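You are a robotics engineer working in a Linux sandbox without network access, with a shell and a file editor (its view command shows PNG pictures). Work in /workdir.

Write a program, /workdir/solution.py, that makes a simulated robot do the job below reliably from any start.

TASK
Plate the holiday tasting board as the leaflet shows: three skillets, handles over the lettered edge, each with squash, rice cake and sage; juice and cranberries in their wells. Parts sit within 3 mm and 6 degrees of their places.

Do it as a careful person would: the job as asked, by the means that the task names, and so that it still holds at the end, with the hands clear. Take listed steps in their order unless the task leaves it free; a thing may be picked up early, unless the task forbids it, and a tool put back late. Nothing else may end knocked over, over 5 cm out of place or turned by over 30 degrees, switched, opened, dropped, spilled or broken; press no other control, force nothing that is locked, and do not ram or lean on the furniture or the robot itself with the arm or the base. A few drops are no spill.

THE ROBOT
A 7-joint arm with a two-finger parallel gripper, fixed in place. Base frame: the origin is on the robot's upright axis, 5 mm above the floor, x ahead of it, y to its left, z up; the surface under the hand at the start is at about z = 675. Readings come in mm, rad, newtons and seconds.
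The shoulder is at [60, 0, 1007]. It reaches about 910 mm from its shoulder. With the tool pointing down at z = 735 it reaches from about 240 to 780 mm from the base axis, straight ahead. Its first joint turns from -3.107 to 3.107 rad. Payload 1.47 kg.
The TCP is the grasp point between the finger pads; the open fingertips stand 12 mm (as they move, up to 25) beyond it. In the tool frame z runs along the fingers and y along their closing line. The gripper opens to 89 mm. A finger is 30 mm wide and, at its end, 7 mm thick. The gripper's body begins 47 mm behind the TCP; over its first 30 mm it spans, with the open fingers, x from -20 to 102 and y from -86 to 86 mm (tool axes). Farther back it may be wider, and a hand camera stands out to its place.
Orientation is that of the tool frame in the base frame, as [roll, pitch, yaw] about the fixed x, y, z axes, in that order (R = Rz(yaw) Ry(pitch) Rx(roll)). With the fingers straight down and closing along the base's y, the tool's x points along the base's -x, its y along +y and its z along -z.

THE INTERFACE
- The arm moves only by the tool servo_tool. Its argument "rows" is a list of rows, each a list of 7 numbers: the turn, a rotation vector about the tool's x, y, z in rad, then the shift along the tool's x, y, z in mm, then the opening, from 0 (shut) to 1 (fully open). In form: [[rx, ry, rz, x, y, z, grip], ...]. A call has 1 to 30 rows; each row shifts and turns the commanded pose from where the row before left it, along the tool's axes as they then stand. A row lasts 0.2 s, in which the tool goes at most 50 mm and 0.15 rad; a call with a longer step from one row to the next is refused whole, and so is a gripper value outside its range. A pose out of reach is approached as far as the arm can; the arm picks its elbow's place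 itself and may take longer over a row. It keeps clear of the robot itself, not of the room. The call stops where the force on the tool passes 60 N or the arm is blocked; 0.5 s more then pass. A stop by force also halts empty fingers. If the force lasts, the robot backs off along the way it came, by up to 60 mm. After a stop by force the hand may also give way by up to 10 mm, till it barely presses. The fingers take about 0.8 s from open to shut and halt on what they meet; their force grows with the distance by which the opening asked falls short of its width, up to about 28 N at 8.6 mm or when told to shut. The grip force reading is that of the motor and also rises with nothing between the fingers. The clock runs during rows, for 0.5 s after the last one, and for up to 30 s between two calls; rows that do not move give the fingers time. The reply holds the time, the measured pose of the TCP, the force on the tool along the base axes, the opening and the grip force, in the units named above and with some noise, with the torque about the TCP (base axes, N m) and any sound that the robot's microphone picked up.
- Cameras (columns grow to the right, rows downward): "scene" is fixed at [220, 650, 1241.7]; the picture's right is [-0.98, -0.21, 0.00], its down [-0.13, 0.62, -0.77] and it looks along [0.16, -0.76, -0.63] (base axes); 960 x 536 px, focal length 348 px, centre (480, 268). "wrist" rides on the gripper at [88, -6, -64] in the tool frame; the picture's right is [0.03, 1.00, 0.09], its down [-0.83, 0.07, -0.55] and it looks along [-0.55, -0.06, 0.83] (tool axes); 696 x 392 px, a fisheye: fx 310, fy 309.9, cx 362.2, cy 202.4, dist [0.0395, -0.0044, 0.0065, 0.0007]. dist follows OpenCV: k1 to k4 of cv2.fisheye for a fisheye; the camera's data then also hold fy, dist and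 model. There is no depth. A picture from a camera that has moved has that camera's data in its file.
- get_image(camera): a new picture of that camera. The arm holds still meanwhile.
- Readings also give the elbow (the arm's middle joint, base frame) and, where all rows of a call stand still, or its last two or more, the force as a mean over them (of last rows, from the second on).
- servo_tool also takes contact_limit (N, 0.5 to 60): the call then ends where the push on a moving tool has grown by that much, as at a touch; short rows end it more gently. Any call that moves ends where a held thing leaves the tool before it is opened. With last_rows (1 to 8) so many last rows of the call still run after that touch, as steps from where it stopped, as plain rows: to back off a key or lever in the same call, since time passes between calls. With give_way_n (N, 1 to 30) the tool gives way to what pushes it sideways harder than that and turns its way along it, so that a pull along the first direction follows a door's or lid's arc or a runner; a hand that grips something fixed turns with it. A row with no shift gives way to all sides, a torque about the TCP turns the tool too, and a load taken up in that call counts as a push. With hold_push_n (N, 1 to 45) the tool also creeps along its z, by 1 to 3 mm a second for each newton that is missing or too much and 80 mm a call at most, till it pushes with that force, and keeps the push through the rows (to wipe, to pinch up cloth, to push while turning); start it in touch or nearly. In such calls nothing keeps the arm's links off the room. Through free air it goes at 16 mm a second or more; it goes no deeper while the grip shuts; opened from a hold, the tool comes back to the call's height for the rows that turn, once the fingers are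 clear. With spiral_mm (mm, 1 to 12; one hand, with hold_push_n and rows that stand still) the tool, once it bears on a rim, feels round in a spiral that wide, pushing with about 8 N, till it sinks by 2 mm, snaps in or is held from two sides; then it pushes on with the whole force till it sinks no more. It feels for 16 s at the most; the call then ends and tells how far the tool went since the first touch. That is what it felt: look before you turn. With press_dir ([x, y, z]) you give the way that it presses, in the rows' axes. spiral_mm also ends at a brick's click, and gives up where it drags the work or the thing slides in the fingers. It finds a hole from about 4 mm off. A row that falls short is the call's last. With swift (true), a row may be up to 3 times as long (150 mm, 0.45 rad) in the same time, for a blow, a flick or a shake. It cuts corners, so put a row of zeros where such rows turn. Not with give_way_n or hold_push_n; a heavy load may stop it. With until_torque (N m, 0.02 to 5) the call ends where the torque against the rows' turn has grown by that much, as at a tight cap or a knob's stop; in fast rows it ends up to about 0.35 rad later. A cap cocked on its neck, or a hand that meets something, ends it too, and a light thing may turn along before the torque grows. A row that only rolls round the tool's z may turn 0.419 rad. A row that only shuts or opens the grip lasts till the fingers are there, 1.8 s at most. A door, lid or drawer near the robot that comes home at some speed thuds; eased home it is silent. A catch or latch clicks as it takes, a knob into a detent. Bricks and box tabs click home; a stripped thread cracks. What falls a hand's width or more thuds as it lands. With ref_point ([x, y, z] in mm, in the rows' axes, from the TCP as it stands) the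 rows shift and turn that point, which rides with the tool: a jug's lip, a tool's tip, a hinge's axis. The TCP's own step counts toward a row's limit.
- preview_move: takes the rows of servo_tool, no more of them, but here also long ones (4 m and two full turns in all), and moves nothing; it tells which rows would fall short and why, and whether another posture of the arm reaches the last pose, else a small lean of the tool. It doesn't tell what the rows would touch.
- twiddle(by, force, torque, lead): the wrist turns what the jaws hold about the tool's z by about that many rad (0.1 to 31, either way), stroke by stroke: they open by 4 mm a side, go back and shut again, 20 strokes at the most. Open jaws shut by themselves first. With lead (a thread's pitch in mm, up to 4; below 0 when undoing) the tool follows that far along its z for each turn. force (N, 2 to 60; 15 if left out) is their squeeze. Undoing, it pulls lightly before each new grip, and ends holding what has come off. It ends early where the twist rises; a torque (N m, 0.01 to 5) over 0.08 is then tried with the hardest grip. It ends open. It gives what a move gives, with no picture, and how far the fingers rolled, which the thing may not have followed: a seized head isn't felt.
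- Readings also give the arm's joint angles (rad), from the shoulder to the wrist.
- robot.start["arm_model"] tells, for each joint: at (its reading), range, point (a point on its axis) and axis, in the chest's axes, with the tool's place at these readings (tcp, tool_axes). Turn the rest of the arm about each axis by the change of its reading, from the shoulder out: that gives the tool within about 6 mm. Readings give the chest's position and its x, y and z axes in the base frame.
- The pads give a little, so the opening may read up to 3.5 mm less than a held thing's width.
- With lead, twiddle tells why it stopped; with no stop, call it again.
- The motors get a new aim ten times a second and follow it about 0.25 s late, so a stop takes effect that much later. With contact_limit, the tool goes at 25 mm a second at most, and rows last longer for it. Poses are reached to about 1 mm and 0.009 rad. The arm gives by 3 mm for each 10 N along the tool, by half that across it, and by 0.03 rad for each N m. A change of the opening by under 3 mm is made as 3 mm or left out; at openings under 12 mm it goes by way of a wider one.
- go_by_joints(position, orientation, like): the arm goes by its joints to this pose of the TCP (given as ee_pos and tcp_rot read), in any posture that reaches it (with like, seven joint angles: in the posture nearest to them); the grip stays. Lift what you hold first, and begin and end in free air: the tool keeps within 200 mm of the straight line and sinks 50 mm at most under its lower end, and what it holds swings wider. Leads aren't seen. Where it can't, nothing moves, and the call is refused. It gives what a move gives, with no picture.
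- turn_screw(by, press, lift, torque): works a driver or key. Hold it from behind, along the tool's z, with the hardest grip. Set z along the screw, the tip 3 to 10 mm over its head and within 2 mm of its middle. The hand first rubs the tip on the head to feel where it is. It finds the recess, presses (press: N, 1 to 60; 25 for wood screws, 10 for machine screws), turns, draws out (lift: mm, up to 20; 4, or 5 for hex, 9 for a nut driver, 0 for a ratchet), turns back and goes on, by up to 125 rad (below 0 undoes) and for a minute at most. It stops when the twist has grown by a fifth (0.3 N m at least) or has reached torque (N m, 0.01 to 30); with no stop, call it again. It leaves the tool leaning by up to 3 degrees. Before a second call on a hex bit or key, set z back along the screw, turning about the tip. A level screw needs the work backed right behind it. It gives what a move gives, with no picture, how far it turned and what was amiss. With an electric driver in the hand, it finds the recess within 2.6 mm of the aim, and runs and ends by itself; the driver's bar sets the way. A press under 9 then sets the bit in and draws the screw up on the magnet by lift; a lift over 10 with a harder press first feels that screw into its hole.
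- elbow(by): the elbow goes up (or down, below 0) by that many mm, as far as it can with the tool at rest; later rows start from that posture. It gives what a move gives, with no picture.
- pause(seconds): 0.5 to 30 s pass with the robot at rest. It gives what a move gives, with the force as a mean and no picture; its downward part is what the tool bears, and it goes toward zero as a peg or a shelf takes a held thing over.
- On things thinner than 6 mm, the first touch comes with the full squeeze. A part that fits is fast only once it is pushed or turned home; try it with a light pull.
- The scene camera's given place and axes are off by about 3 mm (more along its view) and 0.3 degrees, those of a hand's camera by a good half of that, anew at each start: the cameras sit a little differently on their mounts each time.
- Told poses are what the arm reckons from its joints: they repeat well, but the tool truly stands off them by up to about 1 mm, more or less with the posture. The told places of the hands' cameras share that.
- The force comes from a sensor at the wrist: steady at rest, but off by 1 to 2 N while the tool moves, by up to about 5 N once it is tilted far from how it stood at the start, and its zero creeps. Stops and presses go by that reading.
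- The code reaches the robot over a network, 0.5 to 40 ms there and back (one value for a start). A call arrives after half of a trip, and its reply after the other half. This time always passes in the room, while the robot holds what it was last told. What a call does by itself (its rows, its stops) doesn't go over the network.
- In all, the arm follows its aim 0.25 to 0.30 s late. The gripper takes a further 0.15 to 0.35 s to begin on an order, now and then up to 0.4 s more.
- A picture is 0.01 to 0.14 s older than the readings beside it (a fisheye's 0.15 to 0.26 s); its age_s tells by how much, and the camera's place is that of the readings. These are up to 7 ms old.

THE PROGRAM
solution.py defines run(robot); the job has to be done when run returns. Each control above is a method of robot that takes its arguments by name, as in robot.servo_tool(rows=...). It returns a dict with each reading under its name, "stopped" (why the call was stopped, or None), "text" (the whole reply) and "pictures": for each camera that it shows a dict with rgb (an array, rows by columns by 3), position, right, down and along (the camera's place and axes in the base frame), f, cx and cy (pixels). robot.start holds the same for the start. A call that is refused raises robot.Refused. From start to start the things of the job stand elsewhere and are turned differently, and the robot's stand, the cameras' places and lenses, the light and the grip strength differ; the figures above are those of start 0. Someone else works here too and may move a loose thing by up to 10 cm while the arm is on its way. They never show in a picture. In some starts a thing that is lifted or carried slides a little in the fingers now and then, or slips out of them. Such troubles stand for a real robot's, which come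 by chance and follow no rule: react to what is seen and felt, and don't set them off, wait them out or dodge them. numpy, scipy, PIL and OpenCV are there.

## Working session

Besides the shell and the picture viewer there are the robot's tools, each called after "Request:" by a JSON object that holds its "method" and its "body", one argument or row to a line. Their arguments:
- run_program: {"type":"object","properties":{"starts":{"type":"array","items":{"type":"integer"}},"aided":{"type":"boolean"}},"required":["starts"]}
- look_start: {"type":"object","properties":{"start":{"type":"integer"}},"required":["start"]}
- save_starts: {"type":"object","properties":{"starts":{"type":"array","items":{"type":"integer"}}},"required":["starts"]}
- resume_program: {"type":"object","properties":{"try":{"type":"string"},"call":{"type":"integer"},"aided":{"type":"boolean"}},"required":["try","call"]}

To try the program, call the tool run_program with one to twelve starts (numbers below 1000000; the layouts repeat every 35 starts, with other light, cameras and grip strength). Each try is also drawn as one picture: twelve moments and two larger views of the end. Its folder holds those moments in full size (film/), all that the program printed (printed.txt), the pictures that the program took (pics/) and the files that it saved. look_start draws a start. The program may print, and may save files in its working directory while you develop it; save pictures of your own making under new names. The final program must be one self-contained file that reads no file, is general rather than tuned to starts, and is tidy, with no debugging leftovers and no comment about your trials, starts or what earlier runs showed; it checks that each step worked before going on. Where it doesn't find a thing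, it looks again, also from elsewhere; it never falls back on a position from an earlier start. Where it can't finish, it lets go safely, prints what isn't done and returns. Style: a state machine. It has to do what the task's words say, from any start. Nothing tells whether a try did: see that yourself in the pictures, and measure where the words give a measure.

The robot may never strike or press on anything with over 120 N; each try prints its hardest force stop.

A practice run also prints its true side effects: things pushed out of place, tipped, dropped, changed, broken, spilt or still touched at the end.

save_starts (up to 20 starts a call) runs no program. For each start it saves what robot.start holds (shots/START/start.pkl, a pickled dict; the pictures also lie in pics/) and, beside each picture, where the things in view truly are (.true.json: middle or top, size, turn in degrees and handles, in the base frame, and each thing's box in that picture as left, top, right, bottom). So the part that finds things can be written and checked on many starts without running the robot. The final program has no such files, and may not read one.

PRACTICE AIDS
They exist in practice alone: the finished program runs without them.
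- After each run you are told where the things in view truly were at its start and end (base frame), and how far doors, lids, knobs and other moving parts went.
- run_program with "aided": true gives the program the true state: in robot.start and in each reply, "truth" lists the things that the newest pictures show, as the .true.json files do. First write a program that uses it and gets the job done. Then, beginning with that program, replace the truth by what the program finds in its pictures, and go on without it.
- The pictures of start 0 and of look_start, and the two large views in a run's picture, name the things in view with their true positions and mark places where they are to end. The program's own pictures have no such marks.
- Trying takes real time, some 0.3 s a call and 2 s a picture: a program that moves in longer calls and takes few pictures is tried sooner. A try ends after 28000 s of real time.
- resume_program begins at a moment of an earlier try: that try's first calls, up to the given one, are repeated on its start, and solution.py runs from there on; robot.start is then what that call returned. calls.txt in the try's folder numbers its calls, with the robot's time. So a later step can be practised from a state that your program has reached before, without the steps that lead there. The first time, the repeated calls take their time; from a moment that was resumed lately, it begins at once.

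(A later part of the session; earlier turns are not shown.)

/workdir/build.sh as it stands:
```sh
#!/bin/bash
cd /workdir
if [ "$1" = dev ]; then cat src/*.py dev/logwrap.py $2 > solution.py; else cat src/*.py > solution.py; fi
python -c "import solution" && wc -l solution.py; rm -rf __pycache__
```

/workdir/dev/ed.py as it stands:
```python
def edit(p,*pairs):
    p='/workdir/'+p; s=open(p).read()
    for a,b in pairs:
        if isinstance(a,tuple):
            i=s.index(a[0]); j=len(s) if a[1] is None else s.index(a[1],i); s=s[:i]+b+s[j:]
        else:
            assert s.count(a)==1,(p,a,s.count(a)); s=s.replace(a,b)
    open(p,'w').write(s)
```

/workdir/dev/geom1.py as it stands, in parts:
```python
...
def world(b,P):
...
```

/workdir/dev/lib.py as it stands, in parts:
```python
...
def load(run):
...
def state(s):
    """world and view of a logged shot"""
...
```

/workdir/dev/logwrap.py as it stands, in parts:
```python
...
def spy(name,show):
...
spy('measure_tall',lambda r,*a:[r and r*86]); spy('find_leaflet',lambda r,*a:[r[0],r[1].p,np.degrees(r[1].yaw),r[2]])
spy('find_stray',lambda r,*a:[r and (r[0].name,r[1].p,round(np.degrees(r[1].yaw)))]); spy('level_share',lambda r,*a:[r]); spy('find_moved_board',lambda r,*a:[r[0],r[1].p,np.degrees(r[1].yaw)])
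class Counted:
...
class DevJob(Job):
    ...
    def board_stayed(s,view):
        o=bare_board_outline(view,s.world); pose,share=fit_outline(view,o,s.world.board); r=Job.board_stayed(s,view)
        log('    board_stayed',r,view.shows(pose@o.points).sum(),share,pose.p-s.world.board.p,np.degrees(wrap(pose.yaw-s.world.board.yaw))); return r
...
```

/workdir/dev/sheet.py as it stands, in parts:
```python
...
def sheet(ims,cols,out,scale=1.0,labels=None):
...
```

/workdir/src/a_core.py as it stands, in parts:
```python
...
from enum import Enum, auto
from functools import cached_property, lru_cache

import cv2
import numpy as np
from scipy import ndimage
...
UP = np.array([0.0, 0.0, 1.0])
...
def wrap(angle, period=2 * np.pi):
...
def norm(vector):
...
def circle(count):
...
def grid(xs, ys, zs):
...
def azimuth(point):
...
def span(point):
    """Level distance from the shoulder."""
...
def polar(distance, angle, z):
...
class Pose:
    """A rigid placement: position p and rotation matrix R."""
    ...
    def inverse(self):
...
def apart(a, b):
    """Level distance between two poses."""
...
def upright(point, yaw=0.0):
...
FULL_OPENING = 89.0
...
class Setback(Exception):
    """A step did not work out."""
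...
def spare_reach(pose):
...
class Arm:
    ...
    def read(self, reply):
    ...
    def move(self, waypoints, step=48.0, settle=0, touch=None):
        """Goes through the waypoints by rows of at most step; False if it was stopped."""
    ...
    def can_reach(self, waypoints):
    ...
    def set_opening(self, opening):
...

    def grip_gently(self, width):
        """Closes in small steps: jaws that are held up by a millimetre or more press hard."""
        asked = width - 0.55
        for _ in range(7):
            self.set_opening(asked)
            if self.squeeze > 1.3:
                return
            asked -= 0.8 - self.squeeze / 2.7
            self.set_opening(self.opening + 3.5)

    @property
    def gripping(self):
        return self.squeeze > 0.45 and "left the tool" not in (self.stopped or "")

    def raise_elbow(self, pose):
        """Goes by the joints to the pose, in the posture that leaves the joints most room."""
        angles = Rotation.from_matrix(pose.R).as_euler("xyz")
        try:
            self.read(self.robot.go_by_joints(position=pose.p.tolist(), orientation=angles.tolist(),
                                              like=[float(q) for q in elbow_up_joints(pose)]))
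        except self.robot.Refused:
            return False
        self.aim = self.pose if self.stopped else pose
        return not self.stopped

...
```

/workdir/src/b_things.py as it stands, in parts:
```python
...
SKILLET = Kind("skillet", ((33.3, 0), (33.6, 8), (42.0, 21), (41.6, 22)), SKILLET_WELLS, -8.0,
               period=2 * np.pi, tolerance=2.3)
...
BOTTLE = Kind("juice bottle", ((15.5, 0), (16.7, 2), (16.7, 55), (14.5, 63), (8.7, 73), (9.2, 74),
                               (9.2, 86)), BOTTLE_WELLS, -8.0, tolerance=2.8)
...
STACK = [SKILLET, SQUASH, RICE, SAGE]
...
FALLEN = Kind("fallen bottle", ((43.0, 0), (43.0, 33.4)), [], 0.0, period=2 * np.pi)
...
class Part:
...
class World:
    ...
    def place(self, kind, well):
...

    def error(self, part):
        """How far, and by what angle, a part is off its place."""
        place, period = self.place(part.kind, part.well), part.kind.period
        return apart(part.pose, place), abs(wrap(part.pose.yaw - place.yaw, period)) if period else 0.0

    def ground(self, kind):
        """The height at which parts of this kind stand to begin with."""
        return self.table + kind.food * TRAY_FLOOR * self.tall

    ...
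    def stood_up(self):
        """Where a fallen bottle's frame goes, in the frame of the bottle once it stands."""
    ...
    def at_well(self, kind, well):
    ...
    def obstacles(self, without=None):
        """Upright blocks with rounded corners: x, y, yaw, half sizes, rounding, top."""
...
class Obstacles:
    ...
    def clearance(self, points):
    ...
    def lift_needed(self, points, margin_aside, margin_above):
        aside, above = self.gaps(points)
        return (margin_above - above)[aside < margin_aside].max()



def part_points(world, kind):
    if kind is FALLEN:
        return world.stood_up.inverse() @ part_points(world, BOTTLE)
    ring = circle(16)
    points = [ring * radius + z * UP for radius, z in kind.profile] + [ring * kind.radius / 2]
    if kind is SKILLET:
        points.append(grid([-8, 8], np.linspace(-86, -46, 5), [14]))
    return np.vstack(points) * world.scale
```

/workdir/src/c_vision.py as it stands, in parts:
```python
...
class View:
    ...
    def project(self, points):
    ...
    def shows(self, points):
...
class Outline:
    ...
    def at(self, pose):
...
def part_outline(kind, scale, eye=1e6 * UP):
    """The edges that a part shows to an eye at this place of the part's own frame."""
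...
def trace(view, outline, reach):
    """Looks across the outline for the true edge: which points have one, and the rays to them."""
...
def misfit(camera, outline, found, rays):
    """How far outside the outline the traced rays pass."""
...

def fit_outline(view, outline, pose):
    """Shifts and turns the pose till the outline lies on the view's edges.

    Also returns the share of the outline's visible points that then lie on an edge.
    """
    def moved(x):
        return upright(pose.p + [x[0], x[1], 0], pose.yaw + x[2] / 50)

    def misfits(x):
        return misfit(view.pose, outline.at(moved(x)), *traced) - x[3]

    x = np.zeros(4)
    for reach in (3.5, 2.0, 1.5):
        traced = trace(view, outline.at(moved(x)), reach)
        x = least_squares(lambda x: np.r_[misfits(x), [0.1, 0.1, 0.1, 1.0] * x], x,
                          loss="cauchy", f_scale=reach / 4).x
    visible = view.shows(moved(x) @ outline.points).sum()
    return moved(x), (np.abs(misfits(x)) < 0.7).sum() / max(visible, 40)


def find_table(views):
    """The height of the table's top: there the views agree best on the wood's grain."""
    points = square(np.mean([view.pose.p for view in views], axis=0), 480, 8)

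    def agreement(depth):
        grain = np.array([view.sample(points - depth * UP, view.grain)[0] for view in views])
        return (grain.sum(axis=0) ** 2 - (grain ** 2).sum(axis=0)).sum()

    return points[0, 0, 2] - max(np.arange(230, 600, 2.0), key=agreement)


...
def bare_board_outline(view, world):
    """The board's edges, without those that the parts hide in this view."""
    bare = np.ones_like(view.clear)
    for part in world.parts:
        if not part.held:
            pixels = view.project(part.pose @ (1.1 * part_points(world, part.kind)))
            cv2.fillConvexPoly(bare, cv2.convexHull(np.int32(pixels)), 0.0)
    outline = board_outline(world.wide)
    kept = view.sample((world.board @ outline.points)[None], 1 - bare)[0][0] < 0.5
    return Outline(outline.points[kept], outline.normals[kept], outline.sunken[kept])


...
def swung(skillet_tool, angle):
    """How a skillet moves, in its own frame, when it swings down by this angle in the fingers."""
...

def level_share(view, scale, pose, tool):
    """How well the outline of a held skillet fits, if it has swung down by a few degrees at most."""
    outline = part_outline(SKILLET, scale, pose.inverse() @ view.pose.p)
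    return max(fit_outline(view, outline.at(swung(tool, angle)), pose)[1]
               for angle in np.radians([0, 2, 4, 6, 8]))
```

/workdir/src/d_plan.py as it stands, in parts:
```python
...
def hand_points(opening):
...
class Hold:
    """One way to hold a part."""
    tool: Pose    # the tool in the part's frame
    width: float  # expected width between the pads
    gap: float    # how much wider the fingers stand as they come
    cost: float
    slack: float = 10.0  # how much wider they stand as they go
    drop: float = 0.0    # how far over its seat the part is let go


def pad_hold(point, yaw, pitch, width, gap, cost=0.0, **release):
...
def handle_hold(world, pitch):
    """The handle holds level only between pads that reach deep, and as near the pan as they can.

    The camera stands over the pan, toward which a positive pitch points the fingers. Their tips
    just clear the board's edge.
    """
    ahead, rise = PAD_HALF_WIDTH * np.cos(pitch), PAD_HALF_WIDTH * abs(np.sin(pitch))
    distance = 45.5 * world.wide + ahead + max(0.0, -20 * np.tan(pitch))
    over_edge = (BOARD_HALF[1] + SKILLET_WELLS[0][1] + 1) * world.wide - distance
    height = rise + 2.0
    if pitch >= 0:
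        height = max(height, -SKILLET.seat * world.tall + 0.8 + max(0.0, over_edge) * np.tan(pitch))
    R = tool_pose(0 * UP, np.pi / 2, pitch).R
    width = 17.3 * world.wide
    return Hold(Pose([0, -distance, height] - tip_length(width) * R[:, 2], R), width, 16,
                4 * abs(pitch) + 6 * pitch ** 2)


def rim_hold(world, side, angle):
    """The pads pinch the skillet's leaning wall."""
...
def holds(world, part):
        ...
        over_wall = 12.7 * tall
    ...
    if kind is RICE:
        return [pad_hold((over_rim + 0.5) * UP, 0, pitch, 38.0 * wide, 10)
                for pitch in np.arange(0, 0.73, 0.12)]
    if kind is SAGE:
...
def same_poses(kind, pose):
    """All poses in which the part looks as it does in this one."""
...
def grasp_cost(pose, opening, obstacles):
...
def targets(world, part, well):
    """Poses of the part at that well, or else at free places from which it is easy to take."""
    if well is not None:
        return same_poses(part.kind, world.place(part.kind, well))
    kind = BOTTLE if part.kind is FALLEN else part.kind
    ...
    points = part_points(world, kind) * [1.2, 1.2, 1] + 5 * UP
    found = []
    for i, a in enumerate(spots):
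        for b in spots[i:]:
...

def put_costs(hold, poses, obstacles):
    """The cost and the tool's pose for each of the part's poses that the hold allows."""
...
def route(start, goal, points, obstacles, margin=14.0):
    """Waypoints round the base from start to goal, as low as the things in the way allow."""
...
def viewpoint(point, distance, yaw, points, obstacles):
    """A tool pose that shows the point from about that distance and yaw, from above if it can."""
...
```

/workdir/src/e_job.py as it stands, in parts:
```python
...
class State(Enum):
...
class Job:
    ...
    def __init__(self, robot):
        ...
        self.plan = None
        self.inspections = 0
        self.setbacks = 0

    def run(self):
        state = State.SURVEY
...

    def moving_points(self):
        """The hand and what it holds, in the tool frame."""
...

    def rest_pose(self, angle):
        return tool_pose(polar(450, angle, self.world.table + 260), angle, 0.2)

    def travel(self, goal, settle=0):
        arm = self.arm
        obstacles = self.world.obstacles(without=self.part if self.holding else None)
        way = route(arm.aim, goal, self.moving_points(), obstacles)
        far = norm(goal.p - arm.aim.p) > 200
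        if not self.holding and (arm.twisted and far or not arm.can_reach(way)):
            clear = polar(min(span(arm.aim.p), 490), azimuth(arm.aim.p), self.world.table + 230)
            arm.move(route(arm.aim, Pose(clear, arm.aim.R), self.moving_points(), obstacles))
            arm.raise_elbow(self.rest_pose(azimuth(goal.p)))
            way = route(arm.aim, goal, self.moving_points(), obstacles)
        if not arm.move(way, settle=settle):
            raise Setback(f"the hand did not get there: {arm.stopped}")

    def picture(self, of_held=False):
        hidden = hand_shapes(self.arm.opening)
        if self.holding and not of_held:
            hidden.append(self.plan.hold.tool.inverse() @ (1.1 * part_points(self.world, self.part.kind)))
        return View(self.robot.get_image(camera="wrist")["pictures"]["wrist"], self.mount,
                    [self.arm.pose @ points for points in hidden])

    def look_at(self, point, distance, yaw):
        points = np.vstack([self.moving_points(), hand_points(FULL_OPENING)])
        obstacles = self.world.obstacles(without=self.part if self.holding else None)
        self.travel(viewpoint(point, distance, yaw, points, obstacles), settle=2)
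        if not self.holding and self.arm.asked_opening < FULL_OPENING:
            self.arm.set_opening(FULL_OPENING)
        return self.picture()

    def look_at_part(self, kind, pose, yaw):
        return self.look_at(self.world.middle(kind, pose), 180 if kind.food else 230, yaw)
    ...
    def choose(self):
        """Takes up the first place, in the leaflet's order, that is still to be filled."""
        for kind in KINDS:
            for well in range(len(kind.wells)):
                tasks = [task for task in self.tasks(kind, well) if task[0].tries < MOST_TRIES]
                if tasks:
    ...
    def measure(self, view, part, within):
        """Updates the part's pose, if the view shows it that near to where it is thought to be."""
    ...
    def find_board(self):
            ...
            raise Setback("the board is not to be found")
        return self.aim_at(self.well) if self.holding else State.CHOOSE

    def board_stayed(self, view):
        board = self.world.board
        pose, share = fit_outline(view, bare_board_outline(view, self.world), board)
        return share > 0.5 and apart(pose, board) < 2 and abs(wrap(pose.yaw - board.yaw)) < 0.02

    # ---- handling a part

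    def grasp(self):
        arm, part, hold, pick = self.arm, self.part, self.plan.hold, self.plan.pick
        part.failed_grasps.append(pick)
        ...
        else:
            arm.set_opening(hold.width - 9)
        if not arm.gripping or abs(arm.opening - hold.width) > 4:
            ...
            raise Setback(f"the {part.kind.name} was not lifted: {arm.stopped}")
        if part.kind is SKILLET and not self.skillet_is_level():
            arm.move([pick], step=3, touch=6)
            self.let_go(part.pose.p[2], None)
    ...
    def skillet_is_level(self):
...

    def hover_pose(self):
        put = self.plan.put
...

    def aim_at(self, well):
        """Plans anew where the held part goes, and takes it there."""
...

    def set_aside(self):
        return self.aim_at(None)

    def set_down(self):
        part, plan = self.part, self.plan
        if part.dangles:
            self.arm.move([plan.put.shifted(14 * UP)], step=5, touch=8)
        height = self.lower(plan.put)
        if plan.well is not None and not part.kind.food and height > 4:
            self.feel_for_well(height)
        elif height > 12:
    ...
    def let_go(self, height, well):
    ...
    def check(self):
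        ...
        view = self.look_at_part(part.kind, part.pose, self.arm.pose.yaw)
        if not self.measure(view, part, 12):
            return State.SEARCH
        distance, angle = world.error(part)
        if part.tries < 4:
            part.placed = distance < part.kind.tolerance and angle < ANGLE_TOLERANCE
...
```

```bash
cd /workdir; for r in 012_start2 012_start3 017_start3 017_start16; do echo $r; python - <<EOF
import pickle
S=pickle.load(open('runs/$r/shots.pkl','rb'))
print([(t['name'][:5],t['size']) for t in S[0]['truth'][:6]])
EOF
awk '/^GRASP/{k=$6; if(k!="skillet"&&k!="juice") printf "\n%s:",k; on=1} /^(CARRY|SEARCH|CHOOSE)/{on=0} on&&k!="skillet"&&k!="juice"&&/grip /{printf " [%s %s %s]",$2,$3,$4} on&&k!="skillet"&&k!="juice"&&/stop /{printf " stop"} on&&k!="skillet"&&k!="juice"&&/!!/{printf " FAIL"} ' runs/$r/log.txt; echo; done
```

```text
012_start2
[('tasti', [346.0, 195.0, 22.0]), ('mini ', [93.0, 141.0, 22.0]), ('small', [36.0, 36.0, 84.0]), ('squas', [52.0, 52.0, 16.0]), ('rice ', [43.0, 43.0, 20.0]), ('sage ', [52.0, 46.0, 19.0])]

cranberry: [54.06 54.40 1.00] [53.63 54.40 2.30]
012_start3
[('tasti', [329.0, 186.0, 20.0]), ('mini ', [88.0, 134.0, 20.0]), ('small', [34.0, 34.0, 80.0]), ('squas', [50.0, 50.0, 15.0]), ('rice ', [41.0, 41.0, 19.0]), ('sage ', [50.0, 44.0, 18.0])]

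squash: [49.21 49.70 1.20] [48.85 49.70 1.80]
squash: [49.21 49.70 1.40]
squash: [48.41 49.70 7.90]
rice: [38.76 39.30 1.40]
rice: stop [38.03 38.70 1.40]
rice: FAIL
rice: FAIL
rice: FAIL
rice: FAIL
rice: FAIL
rice: FAIL
rice: FAIL
sage: [10.11 10.80 1.40]
sage: [10.11 10.80 1.50]
cranberry: [50.96 51.60 1.10] [50.57 51.60 2.60]
017_start3
[('tasti', [329.0, 186.0, 20.0]), ('mini ', [88.0, 134.0, 20.0]), ('small', [34.0, 34.0, 80.0]), ('squas', [50.0, 50.0, 15.0]), ('rice ', [41.0, 41.0, 19.0]), ('sage ', [50.0, 44.0, 18.0])]

squash: [49.19 49.70 1.10] [48.79 49.70 2.20]
squash: [49.19 49.70 0.90] [48.72 49.70 1.80]
rice: [38.74 38.70 5.60] stop FAIL
rice: [38.74 38.40 5.80] stop FAIL
rice: stop [38.74 40.80 0.70] [38.20 38.70 1.10] [37.81 38.40 1.90]
rice: [38.74 38.70 0.90] [38.28 38.70 1.00] [37.85 38.40 1.70]
sage: [10.10 10.80 1.40]
sage: [10.10 10.80 0.60] [9.52 10.80 2.30]
cranberry: [51.67 51.60 0.70] [51.13 51.60 1.30] [50.81 51.60 1.90]
017_start16
[('tasti', [348.0, 196.0, 21.0]), ('mini ', [93.0, 142.0, 21.0]), ('small', [36.0, 36.0, 82.0]), ('squas', [53.0, 53.0, 15.0]), ('rice ', [43.0, 43.0, 19.0]), ('sage ', [53.0, 47.0, 19.0])]

squash: [51.12 52.00 1.80]
squash: [51.88 52.40 1.20] [51.52 52.40 2.40]
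rice: stop [40.87 42.00 3.50] FAIL
rice: [40.87 41.20 1.70]
rice: stop [40.11 40.80 2.20]
sage: [10.68 11.20 2.10]
sage: [10.68 11.20 1.10] [10.28 11.20 2.20]
cranberry: [54.49 54.40 1.00] [54.06 54.40 0.80] [53.56 54.40 1.80]
```

```bash
cd /workdir/dev && cat > t4.py <<'EOF'
from lib import *
ims=[];lab=[]
for run,ix in (('017_start16',(12,17,26,30,34,40)),):
    S=load(run)
    for i in ix:
            s=S[i]
            W,v=state(s); tool=Pose(*s['hold']); pose=Pose(s['p'],s['R'])@tool.inverse()
            im=np.clip((s['pic']['rgb']/255.)**0.7*255,0,255).astype(np.uint8)
            o=part_outline(SKILLET,W.scale,pose.inverse()@v.pose.p).at(pose)
            vis=v.shows(o.points)
            for p,k in zip(v.project(o.points),vis): cv2.circle(im,(int(p[0]),int(p[1])),1,(0,255,0) if k else (255,0,0),-1)
            t=min([t for t in s['truth'] if 'skillet' in t['name']],key=lambda t:norm(np.array(t['centre'])-pose.p))
            ims.append(im); lab.append(f'{run} {i} {level_share(v,W.scale,pose,tool):.2f} {vis.sum()} tilt {t["tilt"]}')
sheet(ims[:9],3,'/tmp/s.png',0.8,lab[:9])
for run in ('017_start16','017_start3'):
    S=load(run); out=[]
    for i,s in enumerate(S):
        if s['hold'] and s['kind']=='skillet':
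            pose=Pose(s['p'],s['R'])@Pose(*s['hold']).inverse()
            t=min([t for t in s['truth'] if 'skillet' in t['name']],key=lambda t:norm(np.array(t['centre'])-pose.p)); out.append(('| ' if s['tag']=='grasp' else '')+str(t['tilt']))
    print(*out)
EOF
python t4.py
```

```text
| 8 7 8 7 7 8 8 | 0 1 1 1 1 1 1 | 2 2 2 2 2 | 1 2 2 | 1 2 2 | 2 2 2 | 2 2 2 | 2 2 2 | 2 2 2 | 2 2 2
| 3 3 3 3 4 4 | 6 5 6 6 6 | 5 5 5 5 5 5 5 12 13 13 | 5 5 5 5 4 5 5 4 4 13 13 13 | 6 6 6 6 6 6 6 6 6 10 10 10 | 7 7 7 7 7 7 7 7 7 10 10 10 | 7 7 7 7 7 10 10 10 10 7 7 8 | 6 6 6 6 6 6 6 6 6 11 11 11 | 4 5 5 4 4 5 4 4 4 13 13 13
```

View /tmp/s.png

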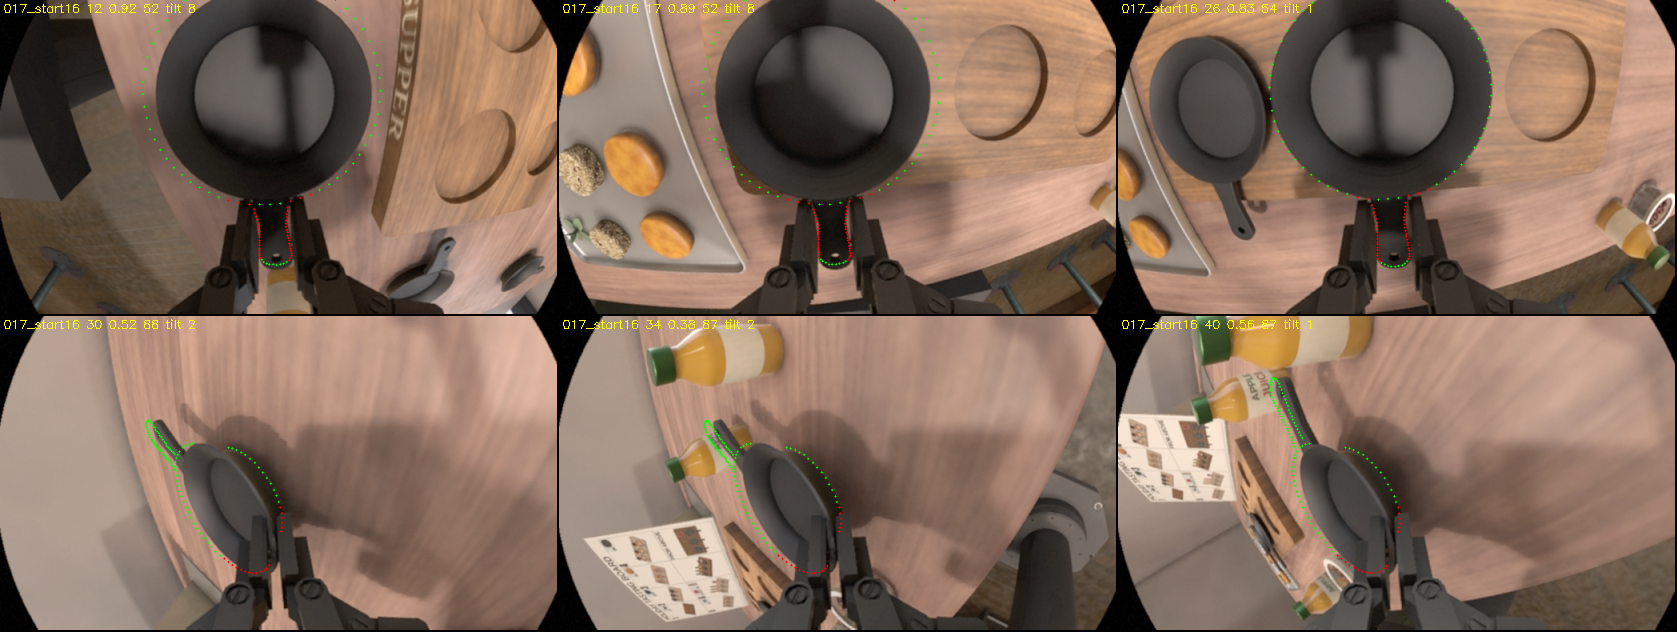

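```bash
cd /workdir/dev && python - <<'EOF'
from ed import edit
edit('src/a_core.py',
(('    def grip_gently(self, width):','    def raise_elbow'),'''    def grip_gently(self, width):
        """Closes in small steps: jaws that are held up by a millimetre or more press hard."""
        asked = width - 0.55
        for _ in range(9):
            self.set_opening(asked)
            if self.squeeze > 1.3:
                self.read(self.robot.pause(seconds=0.5))
            if self.squeeze > 1.3:
                return
            asked -= 0.8 - self.squeeze / 2.7
            self.set_opening(self.opening + 3.5)

    @property
    def gripping(self):
        return self.squeeze > 0.45 and self.opening > 2 and "left the tool" not in (self.stopped or "")

'''))
edit('src/b_things.py',
(('    def error(self, part):','    def ground('),'''    def centres(self, kind, well):
        """What a part is centred on: its place on the board, and each part that lies under it."""
        below = [self.at_well(k, well) for k in STACK[:STACK.index(kind)]] if kind.food else []
        return [self.place(kind, well)] + [part.pose for part in below if part is not None]

    def goal(self, kind, well):
        """The place, shifted halfway to the parts under it."""
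        place, *below = self.centres(kind, well)
        middle = np.mean([pose.p for pose in below or [place]], axis=0)
        return place.shifted((middle - place.p) * [0.5, 0.5, 0])

    def error(self, part):
        """How far, and by what angle, a part is off its place."""
        centres, period = self.centres(part.kind, part.well), part.kind.period
        return (max(apart(part.pose, centre) for centre in centres),
                abs(wrap(part.pose.yaw - self.board.yaw, period)) if period else 0.0)

'''),
('        return (margin_above - above)[aside < margin_aside].max()\n\n\n\n','        return (margin_above - above)[aside < margin_aside].max()\n\n\n'))
edit('src/c_vision.py',
(('def fit_outline(view, outline, pose):','def find_table('),'''def fit_outline(view, outline, pose, swing=None, fewest=40):
    """Shifts and turns the pose till the outline lies on the view's edges.

    The outline may also grow a little, or else move by swing(angle). Returns the pose, and the
    share of the outline's visible points, counted as fewest at least, that then lie on an edge.
    """
    def moved(x):
        shifted = pose @ upright([x[0], x[1], 0], x[2] / 50)
        return shifted @ swing(x[3] / 25) if swing else shifted

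    def misfits(x):
        return misfit(view.pose, outline.at(moved(x)), *traced) - (0 if swing else x[3])

    x = np.zeros(4)
    for reach in (3.5, 2.0, 1.5):
        traced = trace(view, outline.at(moved(x)), reach)
        x = least_squares(lambda x: np.r_[misfits(x), [0.1, 0.1, 0.1, 1.0] * x], x,
                          loss="cauchy", f_scale=reach / 4).x
    visible = view.shows(moved(x) @ outline.points).sum()
    return moved(x), (np.abs(misfits(x)) < 0.7).sum() / max(visible, fewest)


'''),
(('def level_share(',None),'''def measure_held_skillet(view, scale, hand, tool):
    """The tool's true pose in the frame of a skillet that may have slid or sagged; None if unseen."""
    pose = hand @ tool.inverse()
    outline = part_outline(SKILLET, scale, pose.inverse() @ view.pose.p)
    pose, share = max((fit_outline(view, outline, pose @ swung(tool, angle), partial(swung, tool))
                       for angle in np.radians([0, 4, 8, 12, 16])), key=lambda fit: fit[1])
    return pose.inverse() @ hand if share > 0.45 else None
'''))
edit('src/a_core.py',('from functools import cached_property, lru_cache','from functools import cached_property, lru_cache, partial'))
edit('src/d_plan.py',
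('''    drop: float = 0.0    # how far over its seat the part is let go
''','''    drop: float = 0.0    # how far over its seat the part is let go
    hinged: bool = False  # the part can swing down between the pads
'''),
('''                4 * abs(pitch) + 6 * pitch ** 2)


def rim_hold''','''                4 * abs(pitch - 0.1) + 6 * pitch ** 2, hinged=True)


def rim_hold'''),
('38.0 * wide, 10)','40.0 * wide, 10)'),
('return same_poses(part.kind, world.place(part.kind, well))','return same_poses(part.kind, world.goal(part.kind, well))'),
(('    found = []\n    for i, a in enumerate(spots):','def put_costs'),'''    easy = min(holds(world, Part(kind, Pose())), key=lambda hold: hold.cost)
    poses = [upright((a + b) / 2, part.pose.yaw + turn)
             for a, b in combinations_with_replacement(spots, 2) for turn in np.arange(12) * np.pi / 6]
    poses = [pose for pose in poses if 330 < span(pose.p) < 620 and obstacles.clearance(pose @ points) > 4
             and grasp_cost(pose @ easy.tool, easy.width + easy.gap, obstacles) < 2]
    return [pose @ world.stood_up for pose in poses] if part.kind is FALLEN else poses


'''))
edit('src/a_core.py',('import cv2\n','from itertools import combinations_with_replacement\n\nimport cv2\n'),('partial\n\nfrom itertools','partial\nfrom itertools'))
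EOF
cat > t4.py <<'EOF'
from lib import *
for run in ('017_start16','017_start3','012_start2'):
    S=load(run); out=[]
    for i,s in enumerate(S[:70]):
        if s['hold'] and s['kind']=='skillet':
            W,v=state(s); tool=Pose(*s['hold']); hand=Pose(s['p'],s['R']); pose=hand@tool.inverse()
            if abs(tool.p[0])>1 or (i%2 and run[1]=='1' and run[2]=='7'): continue
            t=min([t for t in s['truth'] if 'skillet' in t['name']],key=lambda t:norm(np.array(t['centre'])-pose.p))
            m=measure_held_skillet(v,W.scale,hand,tool)
            if m is None: print(i,None,t['tilt']); continue
            q=hand@m.inverse(); c=q@(W.scale*[0,-21.8,11]); c0=pose@(W.scale*[0,-21.8,11])
            print(i,'tilt %.1f'%np.degrees(q.tilt),t['tilt'],'err',(np.array(t['centre'])-c)@q.R,'unmeasured',(np.array(t['centre'])-c0)@q.R,'%.1f'%np.degrees(wrap(q.yaw-np.radians(t['yaw']))))
EOF
python t4.py
```

```text
12 tilt 8.9 8 err [-0.82 -1.02 -0.52] unmeasured [-0.32 -1.42 -6.67] 0.8
14 tilt 9.1 8 err [-0.04 -0.17 -0.46] unmeasured [ 0.33 -0.79 -6.82] 0.4
16 tilt 8.7 7 err [-0.32 -0.55 -0.04] unmeasured [-0.27 -0.95 -6.38] 0.8
18 tilt 8.7 8 err [-0.45 -0.14  0.28] unmeasured [-0.01 -0.63 -6.02] 0.3
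22 tilt 0.3 1 err [-0.74  0.16  0.86] unmeasured [0.46 0.48 0.7 ] 2.6
24 tilt 0.6 1 err [-0.59 -0.33  0.51] unmeasured [0.31 0.07 0.16] 0.6
26 tilt 0.4 1 err [0.41 0.18 0.27] unmeasured [-0.1   0.59 -0.11] -2.0
14 tilt 3.7 3 err [-0.56 -0.66 -1.7 ] unmeasured [-0.72 -0.22 -4.19] -0.3
16 tilt 3.5 3 err [-1.09 -1.01 -1.81] unmeasured [-1.11 -0.78 -4.31] -0.5
18 tilt 3.8 4 err [ 0.04 -0.21 -1.85] unmeasured [ 0.    0.19 -4.39] -0.7
22 tilt 5.6 6 err [-0.38 -0.65 -1.2 ] unmeasured [-0.44 -1.29 -4.93] -0.1
24 tilt 6.1 6 err [-0.72 -0.38 -1.69] unmeasured [-0.42 -0.79 -5.72] -0.4
26 tilt 5.8 6 err [-0.46 -0.78 -1.45] unmeasured [-0.59 -1.39 -5.62] 0.2
30 tilt 4.9 5 err [-1.53  0.22 -1.54] unmeasured [-1.15  0.93 -4.83] 0.9
32 tilt 5.1 5 err [-1.32 -0.63 -1.01] unmeasured [-1.04  0.14 -4.39] 0.4
34 tilt 5.2 5 err [-0.87 -0.59 -1.8 ] unmeasured [-0.49  0.38 -5.28] -0.3
36 tilt 11.7 12 err [ 0.65  0.13 -1.52] unmeasured [ 0.86  1.14 -4.99] -0.2
38 tilt 12.5 13 err [ 0.88  0.19 -1.58] unmeasured [ 0.93  1.02 -4.9 ] -0.1
40 tilt 4.8 5 err [ 0.65  0.15 -1.43] unmeasured [ 0.76 -0.84 -4.83] -0.5
42 tilt 4.9 5 err [ 0.88 -0.82 -0.99] unmeasured [ 0.96 -2.15 -4.35] -0.1
44 tilt 4.8 4 err [-0.24 -0.7  -0.97] unmeasured [-0.11 -1.99 -4.41] -0.4
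46 tilt 4.7 5 err [-0.32 -0.7  -1.07] unmeasured [ 0.02 -1.72 -4.42] -0.2
48 tilt 4.5 4 err [-0.89 -0.22 -1.12] unmeasured [-0.75 -1.44 -4.35] 0.1
50 tilt 12.6 13 err [ 0.66  0.24 -1.68] unmeasured [ 0.39 -1.02 -4.88] -0.6
54 tilt 6.2 6 err [ 0.79 -0.14 -1.26] unmeasured [ 0.91 -0.4  -5.46] -0.6
56 tilt 6.3 6 err [ 0.5  -0.77 -1.24] unmeasured [ 0.5  -1.29 -5.66] -0.2
58 tilt 6.2 6 err [-0.31 -0.3  -2.14] unmeasured [-0.38 -0.85 -6.5 ] -0.6
60 tilt 6.2 6 err [-0.44 -0.42 -1.9 ] unmeasured [-0.39 -0.68 -6.26] 0.2
62 tilt 10.6 10 err [ 2.45  0.16 -2.44] unmeasured [ 0.65 -0.45 -6.97] -4.3
64 tilt 10.0 10 err [ 0.83 -0.13 -1.9 ] unmeasured [ 0.97 -0.53 -6.76] 0.5
66 tilt 6.8 7 err [ 0.41  0.5  -1.09] unmeasured [ 0.88 -0.57 -5.69] 0.7
68 tilt 6.7 7 err [-0.04  0.26 -1.43] unmeasured [ 0.29 -0.75 -6.02] 0.8
13 None 0
16 tilt 0.4 0 err [-1.5  -0.48  0.69] unmeasured [ 0.35 -0.45  1.16] 2.3
19 tilt 0.5 0 err [ 2.2  -0.31  0.06] unmeasured [-0.5  -0.64  0.33] -6.4
```

```bash
cd /workdir/dev && python - <<'EOF'
from ed import edit
edit('src/c_vision.py',
('''    """Shifts and turns the pose till the outline lies on the view's edges.

    The outline may also grow a little, or else move by swing(angle). Returns the pose, and the
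    share of the outline's visible points, counted as fewest at least, that then lie on an edge.
    """
    def moved(x):
        shifted = pose @ upright([x[0], x[1], 0], x[2] / 50)
        return shifted @ swing(x[3] / 25) if swing else shifted
''','''    """Shifts and turns the pose till the outline lies on the view's edges.

    The turn is swing(angle), if that is given. Returns the pose, and the share of the outline's
    visible points, counted as fewest at least, that then lie on an edge.
    """
    def moved(x):
        return pose @ Pose([x[0], x[1], 0]) @ (swing or partial(upright, 0 * UP))(x[2] / 50)
'''),
('''            pixels = view.project(part.pose @ (1.1 * part_points(world, part.kind)))
            cv2.fillConvexPoly(bare, cv2.convexHull(np.int32(pixels)), 0.0)
''','''            for shape in part_shapes(world, part.kind):
                pixels = view.project(part.pose @ (1.1 * shape))
                cv2.fillConvexPoly(bare, cv2.convexHull(np.int32(pixels)), 0.0)
'''))
edit('src/b_things.py',
(('def part_points(',None),'''def part_shapes(world, kind):
    """The convex pieces of a part, each as a set of points."""
    if kind is FALLEN:
        return [world.stood_up.inverse() @ part_points(world, BOTTLE)]
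    ring = circle(16)
    shapes = [np.vstack([ring * radius + z * UP for radius, z in kind.profile] + [ring * kind.radius / 2])]
    if kind is SKILLET:
        shapes.append(grid([-8, 8], np.linspace(-86, -42, 5), [13, 21]))
    return [shape * world.scale for shape in shapes]


def part_points(world, kind):
    return np.vstack(part_shapes(world, kind))
'''))
edit('src/e_job.py',
('''        self.inspections = 0
        self.setbacks = 0

''','''        self.board_in_doubt = False
        self.board_just_found = False
        self.inspections = 0
        self.setbacks = 0

'''),
('''            hidden.append(self.plan.hold.tool.inverse() @ (1.1 * part_points(self.world, self.part.kind)))
''','''            hidden += [self.plan.hold.tool.inverse() @ (1.1 * shape)
                       for shape in part_shapes(self.world, self.part.kind)]
'''),
(('    def travel(self, goal','    def picture('),'''    def travel(self, goal, settle=0):
        """Takes the empty hand to the goal."""
        arm, obstacles = self.arm, self.world.obstacles()
        points = hand_points(arm.asked_opening)
        way = route(arm.aim, goal, points, obstacles)
        if arm.twisted and norm(goal.p - arm.aim.p) > 200 or not arm.can_reach(way):
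            clear = polar(min(span(arm.aim.p), 490), azimuth(arm.aim.p), self.world.table + 230)
            arm.move(route(arm.aim, Pose(clear, arm.aim.R), points, obstacles))
            arm.raise_elbow(self.rest_pose(azimuth(goal.p)))
            way = route(arm.aim, goal, points, obstacles)
        if not arm.move(way, settle=settle):
            raise Setback(f"the hand did not get there: {arm.stopped}")

'''),
(('    def look_at(self','    def look_at_part('),'''    def look_at(self, point, distance, yaw):
        points = np.vstack([hand_points(self.arm.asked_opening), hand_points(FULL_OPENING)])
        self.travel(viewpoint(point, distance, yaw, points, self.world.obstacles()), settle=2)
        if self.arm.asked_opening < FULL_OPENING:
            self.arm.set_opening(FULL_OPENING)
        return self.picture()

'''),
(('    def moving_points(self)','    def rest_pose('),'''    def carried_points(self):
        """The hand and what it holds, in the tool frame."""
        tool, held = self.plan.hold.tool, part_points(self.world, self.part.kind)
        angles = (0.7, 1.4) if self.part.dangles else ()
        held = np.vstack([held] + [swung(tool, angle) @ held for angle in angles])
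        return np.vstack([hand_points(self.arm.opening), tool.inverse() @ held])

'''),
('''        """Takes up the first place, in the leaflet's order, that is still to be filled."""
''','''        """Takes up the first place, in the leaflet's order, that is still to be filled."""
        if self.board_in_doubt:
            return State.FIND_BOARD
'''),
('''        return self.aim_at(self.well) if self.holding else State.CHOOSE
''','''        self.board_in_doubt, self.board_just_found = False, True
        return State.CHOOSE
'''),
(('    def board_stayed(self','    # ---- handling a part'),'''    def board_stayed(self, view):
        """False if the view shows enough of the board's place to tell that it is not there."""
        board, outline = self.world.board, bare_board_outline(view, self.world)
        if view.shows(board @ outline.points).sum() < 15:
            return True
        pose, share = fit_outline(view, outline, board, fewest=15)
        return share > 0.5 and apart(pose, board) < 2 and abs(wrap(pose.yaw - board.yaw)) < 0.02

'''),
('arm.set_opening(hold.width - 9)','arm.set_opening(hold.width - 13)'),
(('        if part.kind is SKILLET and not self.skillet_is_level():\n            arm.move([pick]','    def hover_pose('),'''        if hold.hinged and self.hold_as_seen() is None:
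            arm.move([pick], step=3, touch=6)
            self.let_go(part.pose.p[2], None)
            raise Setback("the skillet does not stay level in this hold")
        part.failed_grasps.pop()
        return State.CARRY

    def hold_as_seen(self):
        view = self.picture(of_held=True)
        return measure_held_skillet(view, self.world.scale, self.arm.pose, self.plan.hold.tool)

    def carry(self):
        """Takes the part over its place; a skillet, which can swing down, is watched on the way."""
        arm, part, plan, hold = self.arm, self.part, self.plan, self.plan.hold
        way = route(arm.aim, self.hover_pose(), self.carried_points(), self.world.obstacles(without=part),
                    margin=24.0 if hold.hinged else 14.0)
        watched, tool = hold.hinged and not part.dangles, hold.tool
        for leg in np.array_split(way, len(way) // 5 + 1 if watched else 1):
            if not arm.move(list(leg), step=30, settle=2) or not arm.gripping:
                raise Setback(f"the {part.kind.name} did not get there: {arm.stopped}")
            if watched and (tool := self.hold_as_seen()) is None:
                part.dangles = True
                raise Setback("the skillet has swung down in the fingers")
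        if plan.well is not None and not self.board_just_found and not self.board_stayed(self.picture()):
            self.board_in_doubt = True
            raise Setback("the board is not where it was")
        levelled = plan.put @ hold.tool.inverse() @ tool
        if watched and spare_reach(levelled) > 0:
            plan.put, hold.tool = levelled, tool
            arm.move([self.hover_pose()], step=12)
        return State.SET_DOWN

'''),
(('    def aim_at(self, well):','    def set_down('),'''    def set_aside(self):
        """Plans a free place for the held part."""
        world, plan = self.world, self.plan
        puts = put_costs(plan.hold, targets(world, self.part, None), world.obstacles(without=self.part))
        plan.well = None
        _, plan.put = min(puts or [(0.0, plan.pick)],
                          key=lambda put: put[0] + 0.15 * abs(wrap(put[1].yaw - self.arm.pose.yaw)))
        return State.CARRY

'''),
('''        if not self.measure(view, part, 12):
            return State.SEARCH
        distance, angle = world.error(part)
        if part.tries''','''        self.board_in_doubt, self.board_just_found = not self.board_stayed(view), False
        if not self.measure(view, part, 12):
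            return State.SEARCH
        distance, angle = world.error(part)
        if part.tries'''))
edit('dev/logwrap.py',("spy('level_share',lambda r,*a:[r])","spy('measure_held_skillet',lambda r,*a:[r and np.degrees((a[3]@r.inverse()).tilt),r and (a[3]@r.inverse()).p])"),
("pose,share=fit_outline(view,o,s.world.board)","pose,share=fit_outline(view,o,s.world.board,fewest=15)"))
EOF
cd .. && grep -n "moving_points\|aim_at\|skillet_is_level\|level_share" src/*.py; ./build.sh dev
```

```text
1794 solution.py
```

Request:
{"method": "run_program", "body": {
  "starts": [3,16,22,14],
  "aided": true
}}

```text
start 3: the program ran to its end; ended at 688 s after 491 calls; force stops 0; side effects: none; picture: runs/018_start3/film.png
truly, at the start (base frame, mm): tasting board middle [487.0, -75.0, 676.0], turned 9.0 degrees; mini skillet middle [330.0, -379.0, 676.0], turned 29.0 degrees; small juice bottle middle [415.0, -481.0, 705.0], turned 105.0 degrees; squash slice middle [500.0, 205.0, 677.0], turned -180.0 degrees; rice cake middle [515.0, 276.0, 679.0], turned -117.0 degrees; sage tip middle [539.0, 365.0, 678.0], turned -67.0 degrees; mini skillet middle [452.0, -328.0, 676.0], turned -1.0 degrees; small juice bottle middle [727.0, -447.0, 705.0], turned -40.0 degrees; squash slice middle [574.0, 192.0, 677.0], turned 166.0 degrees; rice cake middle [598.0, 248.0, 679.0], turned -69.0 degrees; sage tip middle [612.0, 342.0, 678.0], turned -59.0 degrees; mini skillet middle [581.0, -335.0, 676.0], turned 1.0 degrees; small juice bottle middle [507.0, -420.0, 705.0], turned 5.0 degrees; squash slice middle [634.0, 180.0, 677.0], turned 141.0 degrees; rice cake middle [652.0, 255.0, 679.0], turned -74.0 degrees; sage tip middle [685.0, 320.0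, 678.0], turned -51.0 degrees
truly, at the end (base frame, mm): tasting board middle [487.0, -75.0, 676.0], turned 9.0 degrees; mini skillet middle [600.0, -109.0, 689.0], turned 10.0 degrees; small juice bottle middle [479.0, -19.0, 718.0], turned 115.0 degrees; squash slice middle [388.0, -122.0, 690.0], turned -170.0 degrees; rice cake middle [388.0, -121.0, 706.0], turned -123.0 degrees; sage tip middle [389.0, -122.0, 724.0], turned 9.0 degrees; mini skillet middle [496.0, -127.0, 689.0], turned 10.0 degrees; small juice bottle middle [354.0, -39.0, 718.0], turned -90.0 degrees; squash slice middle [597.0, -87.0, 690.0], turned 176.0 degrees; rice cake middle [493.0, -104.0, 706.0], turned -73.0 degrees; sage tip middle [493.0, -104.0, 724.0], turned 9.0 degrees; mini skillet middle [392.0, -144.0, 689.0], turned 9.0 degrees; small juice bottle middle [416.0, -30.0, 718.0], turned 15.0 degrees; squash slice middle [493.0, -105.0, 690.0], turned 136.0 degrees; rice cake middle [599.0, -87.0, 706.0], turned -64.0 degrees; sage tip middle [597.0, -87.0, 724.0], turned 9.0 degrees
CARRY: the board is not where it was
The board is plated.

start 16: the program ran to its end; ended at 667 s after 481 calls; force stops 0; side effects: none; picture: runs/018_start16/film.png
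truly, at the start (base frame, mm): tasting board middle [562.0, 58.0, 787.0], turned -87.0 degrees; mini skillet middle [393.0, -41.0, 787.0], turned 3.0 degrees; small juice bottle middle [562.0, -406.0, 817.0], turned 110.0 degrees; squash slice middle [402.0, 321.0, 788.0], turned -27.0 degrees; rice cake middle [389.0, 406.0, 790.0], turned 17.0 degrees; sage tip middle [388.0, 476.0, 790.0], turned -45.0 degrees; mini skillet middle [559.0, -210.0, 787.0], turned -176.0 degrees; small juice bottle middle [597.0, -307.0, 817.0], turned -5.0 degrees; squash slice middle [478.0, 317.0, 788.0], turned 117.0 degrees; rice cake middle [475.0, 388.0, 790.0], turned 160.0 degrees; sage tip middle [477.0, 484.0, 790.0], turned -37.0 degrees; mini skillet middle [833.0, -289.0, 787.0], turned 78.0 degrees; small juice bottle middle [406.0, -190.0, 817.0], turned 39.0 degrees; squash slice middle [564.0, 351.0, 788.0], turned -162.0 degrees; rice cake middle [582.0, 414.0, 790.0], turned -175.0 degrees; sage tip middle [567.0, 493.0, 790.0], turned -29.0 degrees
truly, at the end (base frame, mm): tasting board middle [562.0, 58.0, 787.0], turned -87.0 degrees; mini skillet middle [503.0, 166.0, 800.0], turned -87.0 degrees; small juice bottle middle [616.0, 194.0, 830.0], turned 113.0 degrees; squash slice middle [527.0, 168.0, 801.0], turned -39.0 degrees; rice cake middle [527.0, 168.0, 818.0], turned 5.0 degrees; sage tip middle [527.0, 167.0, 837.0], turned -87.0 degrees; mini skillet middle [508.0, 55.0, 800.0], turned -87.0 degrees; small juice bottle middle [620.0, 127.0, 830.0], turned -2.0 degrees; squash slice middle [532.0, 56.0, 801.0], turned 119.0 degrees; rice cake middle [532.0, 57.0, 818.0], turned 147.0 degrees; sage tip middle [533.0, 56.0, 837.0], turned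 -87.0 degrees; mini skillet middle [512.0, -55.0, 800.0], turned -87.0 degrees; small juice bottle middle [623.0, 60.0, 830.0], turned 41.0 degrees; squash slice middle [537.0, -55.0, 801.0], turned 157.0 degrees; rice cake middle [537.0, -55.0, 818.0], turned 173.0 degrees; sage tip middle [537.0, -55.0, 837.0], turned -87.0 degrees
The board is plated.

start 22: the program ran to its end; ended at 952 s after 718 calls; force stops 0; side effects: none; picture: runs/018_start22/film.png
truly, at the start (base frame, mm): tasting board middle [444.0, -49.0, 760.0], turned 68.0 degrees; mini skillet middle [343.0, -292.0, 760.0], turned 88.0 degrees; small juice bottle middle [392.0, -464.0, 788.0], turned 108.0 degrees; squash slice middle [457.0, 235.0, 761.0], turned 92.0 degrees; rice cake middle [478.0, 303.0, 763.0], turned 91.0 degrees; sage tip middle [475.0, 378.0, 763.0], turned -63.0 degrees; mini skillet middle [505.0, -352.0, 760.0], turned 45.0 degrees; small juice bottle middle [306.0, -414.0, 788.0], turned -168.0 degrees; squash slice middle [523.0, 233.0, 761.0], turned -7.0 degrees; rice cake middle [551.0, 298.0, 763.0], turned -115.0 degrees; sage tip middle [557.0, 359.0, 763.0], turned -55.0 degrees; mini skillet middle [713.0, -348.0, 760.0], turned 72.0 degrees; small juice bottle middle [513.0, -443.0, 788.0], turned -26.0 degrees; squash slice middle [590.0, 185.0, 761.0], turned -53.0 degrees; rice cake middle [634.0, 255.0, 763.0], turned 5.0 degrees; sage tip middle [640.0, 340.0, 763.0], turned -47.0 degrees
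truly, at the end (base frame, mm): tasting board middle [444.0, -49.0, 760.0], turned 68.0 degrees; mini skillet middle [451.0, -168.0, 772.0], turned 68.0 degrees; small juice bottle middle [365.0, -86.0, 800.0], turned 116.0 degrees; squash slice middle [429.0, -159.0, 773.0], turned 84.0 degrees; rice cake middle [429.0, -159.0, 789.0], turned 98.0 degrees; sage tip middle [430.0, -159.0, 806.0], turned -112.0 degrees; mini skillet middle [493.0, -70.0, 772.0], turned 68.0 degrees; small juice bottle middle [390.0, -27.0, 800.0], turned -160.0 degrees; squash slice middle [472.0, -61.0, 773.0], turned -15.0 degrees; rice cake middle [471.0, -60.0, 789.0], turned -107.0 degrees; sage tip middle [472.0, -61.0, 806.0], turned -112.0 degrees; mini skillet middle [533.0, 30.0, 772.0], turned 68.0 degrees; small juice bottle middle [339.0, -146.0, 800.0], turned -20.0 degrees; squash slice middle [512.0, 39.0, 773.0], turned -60.0 degrees; rice cake middle [512.0, 39.0, 789.0], turned 6.0 degrees; sage tip middle [512.0, 38.0, 806.0], turned -113.0 degrees
CALIBRATE: the board is not felt where it was seen
GRASP: the fingers did not get hold of the skillet
GRASP: the fingers did not get hold of the cranberry pot
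The board is plated.

start 14: the program ran to its end; ended at 784 s after 571 calls; force stops 0; side effects: none; picture: runs/018_start14/film.png
truly, at the start (base frame, mm): tasting board middle [449.0, 6.0, 670.0], turned -82.0 degrees; mini skillet middle [434.0, -257.0, 670.0], turned 83.0 degrees; small juice bottle middle [485.0, -448.0, 700.0], turned -101.0 degrees; squash slice middle [373.0, 270.0, 671.0], turned 70.0 degrees; rice cake middle [362.0, 347.0, 673.0], turned -95.0 degrees; sage tip middle [370.0, 404.0, 673.0], turned -48.0 degrees; mini skillet middle [580.0, -291.0, 670.0], turned -6.0 degrees; small juice bottle middle [456.0, -359.0, 700.0], turned 135.0 degrees; squash slice middle [461.0, 272.0, 671.0], turned 173.0 degrees; rice cake middle [429.0, 333.0, 673.0], turned 20.0 degrees; sage tip middle [445.0, 407.0, 673.0], turned -40.0 degrees; mini skillet middle [845.0, -252.0, 670.0], turned -65.0 degrees; small juice bottle middle [728.0, -187.0, 700.0], turned 10.0 degrees; squash slice middle [539.0, 256.0, 671.0], turned 33.0 degrees; rice cake middle [504.0, 320.0, 673.0], turned 170.0 degrees; sage tip middle [521.0, 409.0, 673.0], turned -32.0 degrees
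truly, at the end (base frame, mm): tasting board middle [449.0, 6.0, 670.0], turned -82.0 degrees; mini skillet middle [400.0, -2.0, 683.0], turned -83.0 degrees; small juice bottle middle [495.0, 72.0, 712.0], turned -93.0 degrees; squash slice middle [410.0, 99.0, 684.0], turned 63.0 degrees; rice cake middle [409.0, 100.0, 701.0], turned -102.0 degrees; sage tip middle [409.0, 99.0, 718.0], turned -82.0 degrees; mini skillet middle [388.0, 97.0, 683.0], turned -82.0 degrees; small juice bottle middle [502.0, 12.0, 712.0], turned 142.0 degrees; squash slice middle [423.0, 2.0, 684.0], turned 165.0 degrees; rice cake middle [422.0, 1.0, 701.0], turned 13.0 degrees; sage tip middle [422.0, 1.0, 718.0], turned -83.0 degrees; mini skillet middle [414.0, -99.0, 683.0], turned -83.0 degrees; small juice bottle middle [487.0, 130.0, 712.0], turned 16.0 degrees; squash slice middle [436.0, -96.0, 684.0], turned 25.0 degrees; rice cake middle [437.0, -96.0, 701.0], turned 170.0 degrees; sage tip middle [436.0, -97.0, 718.0], turned -83.0 degrees
GRASP: the squash was not lifted: stopped in row 1: the held thing left the tool; the commanded pose is now the measured one
SEARCH: the squash is not where it was
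SET_DOWN: the juice bottle does not go into its well
The board is plated.
```

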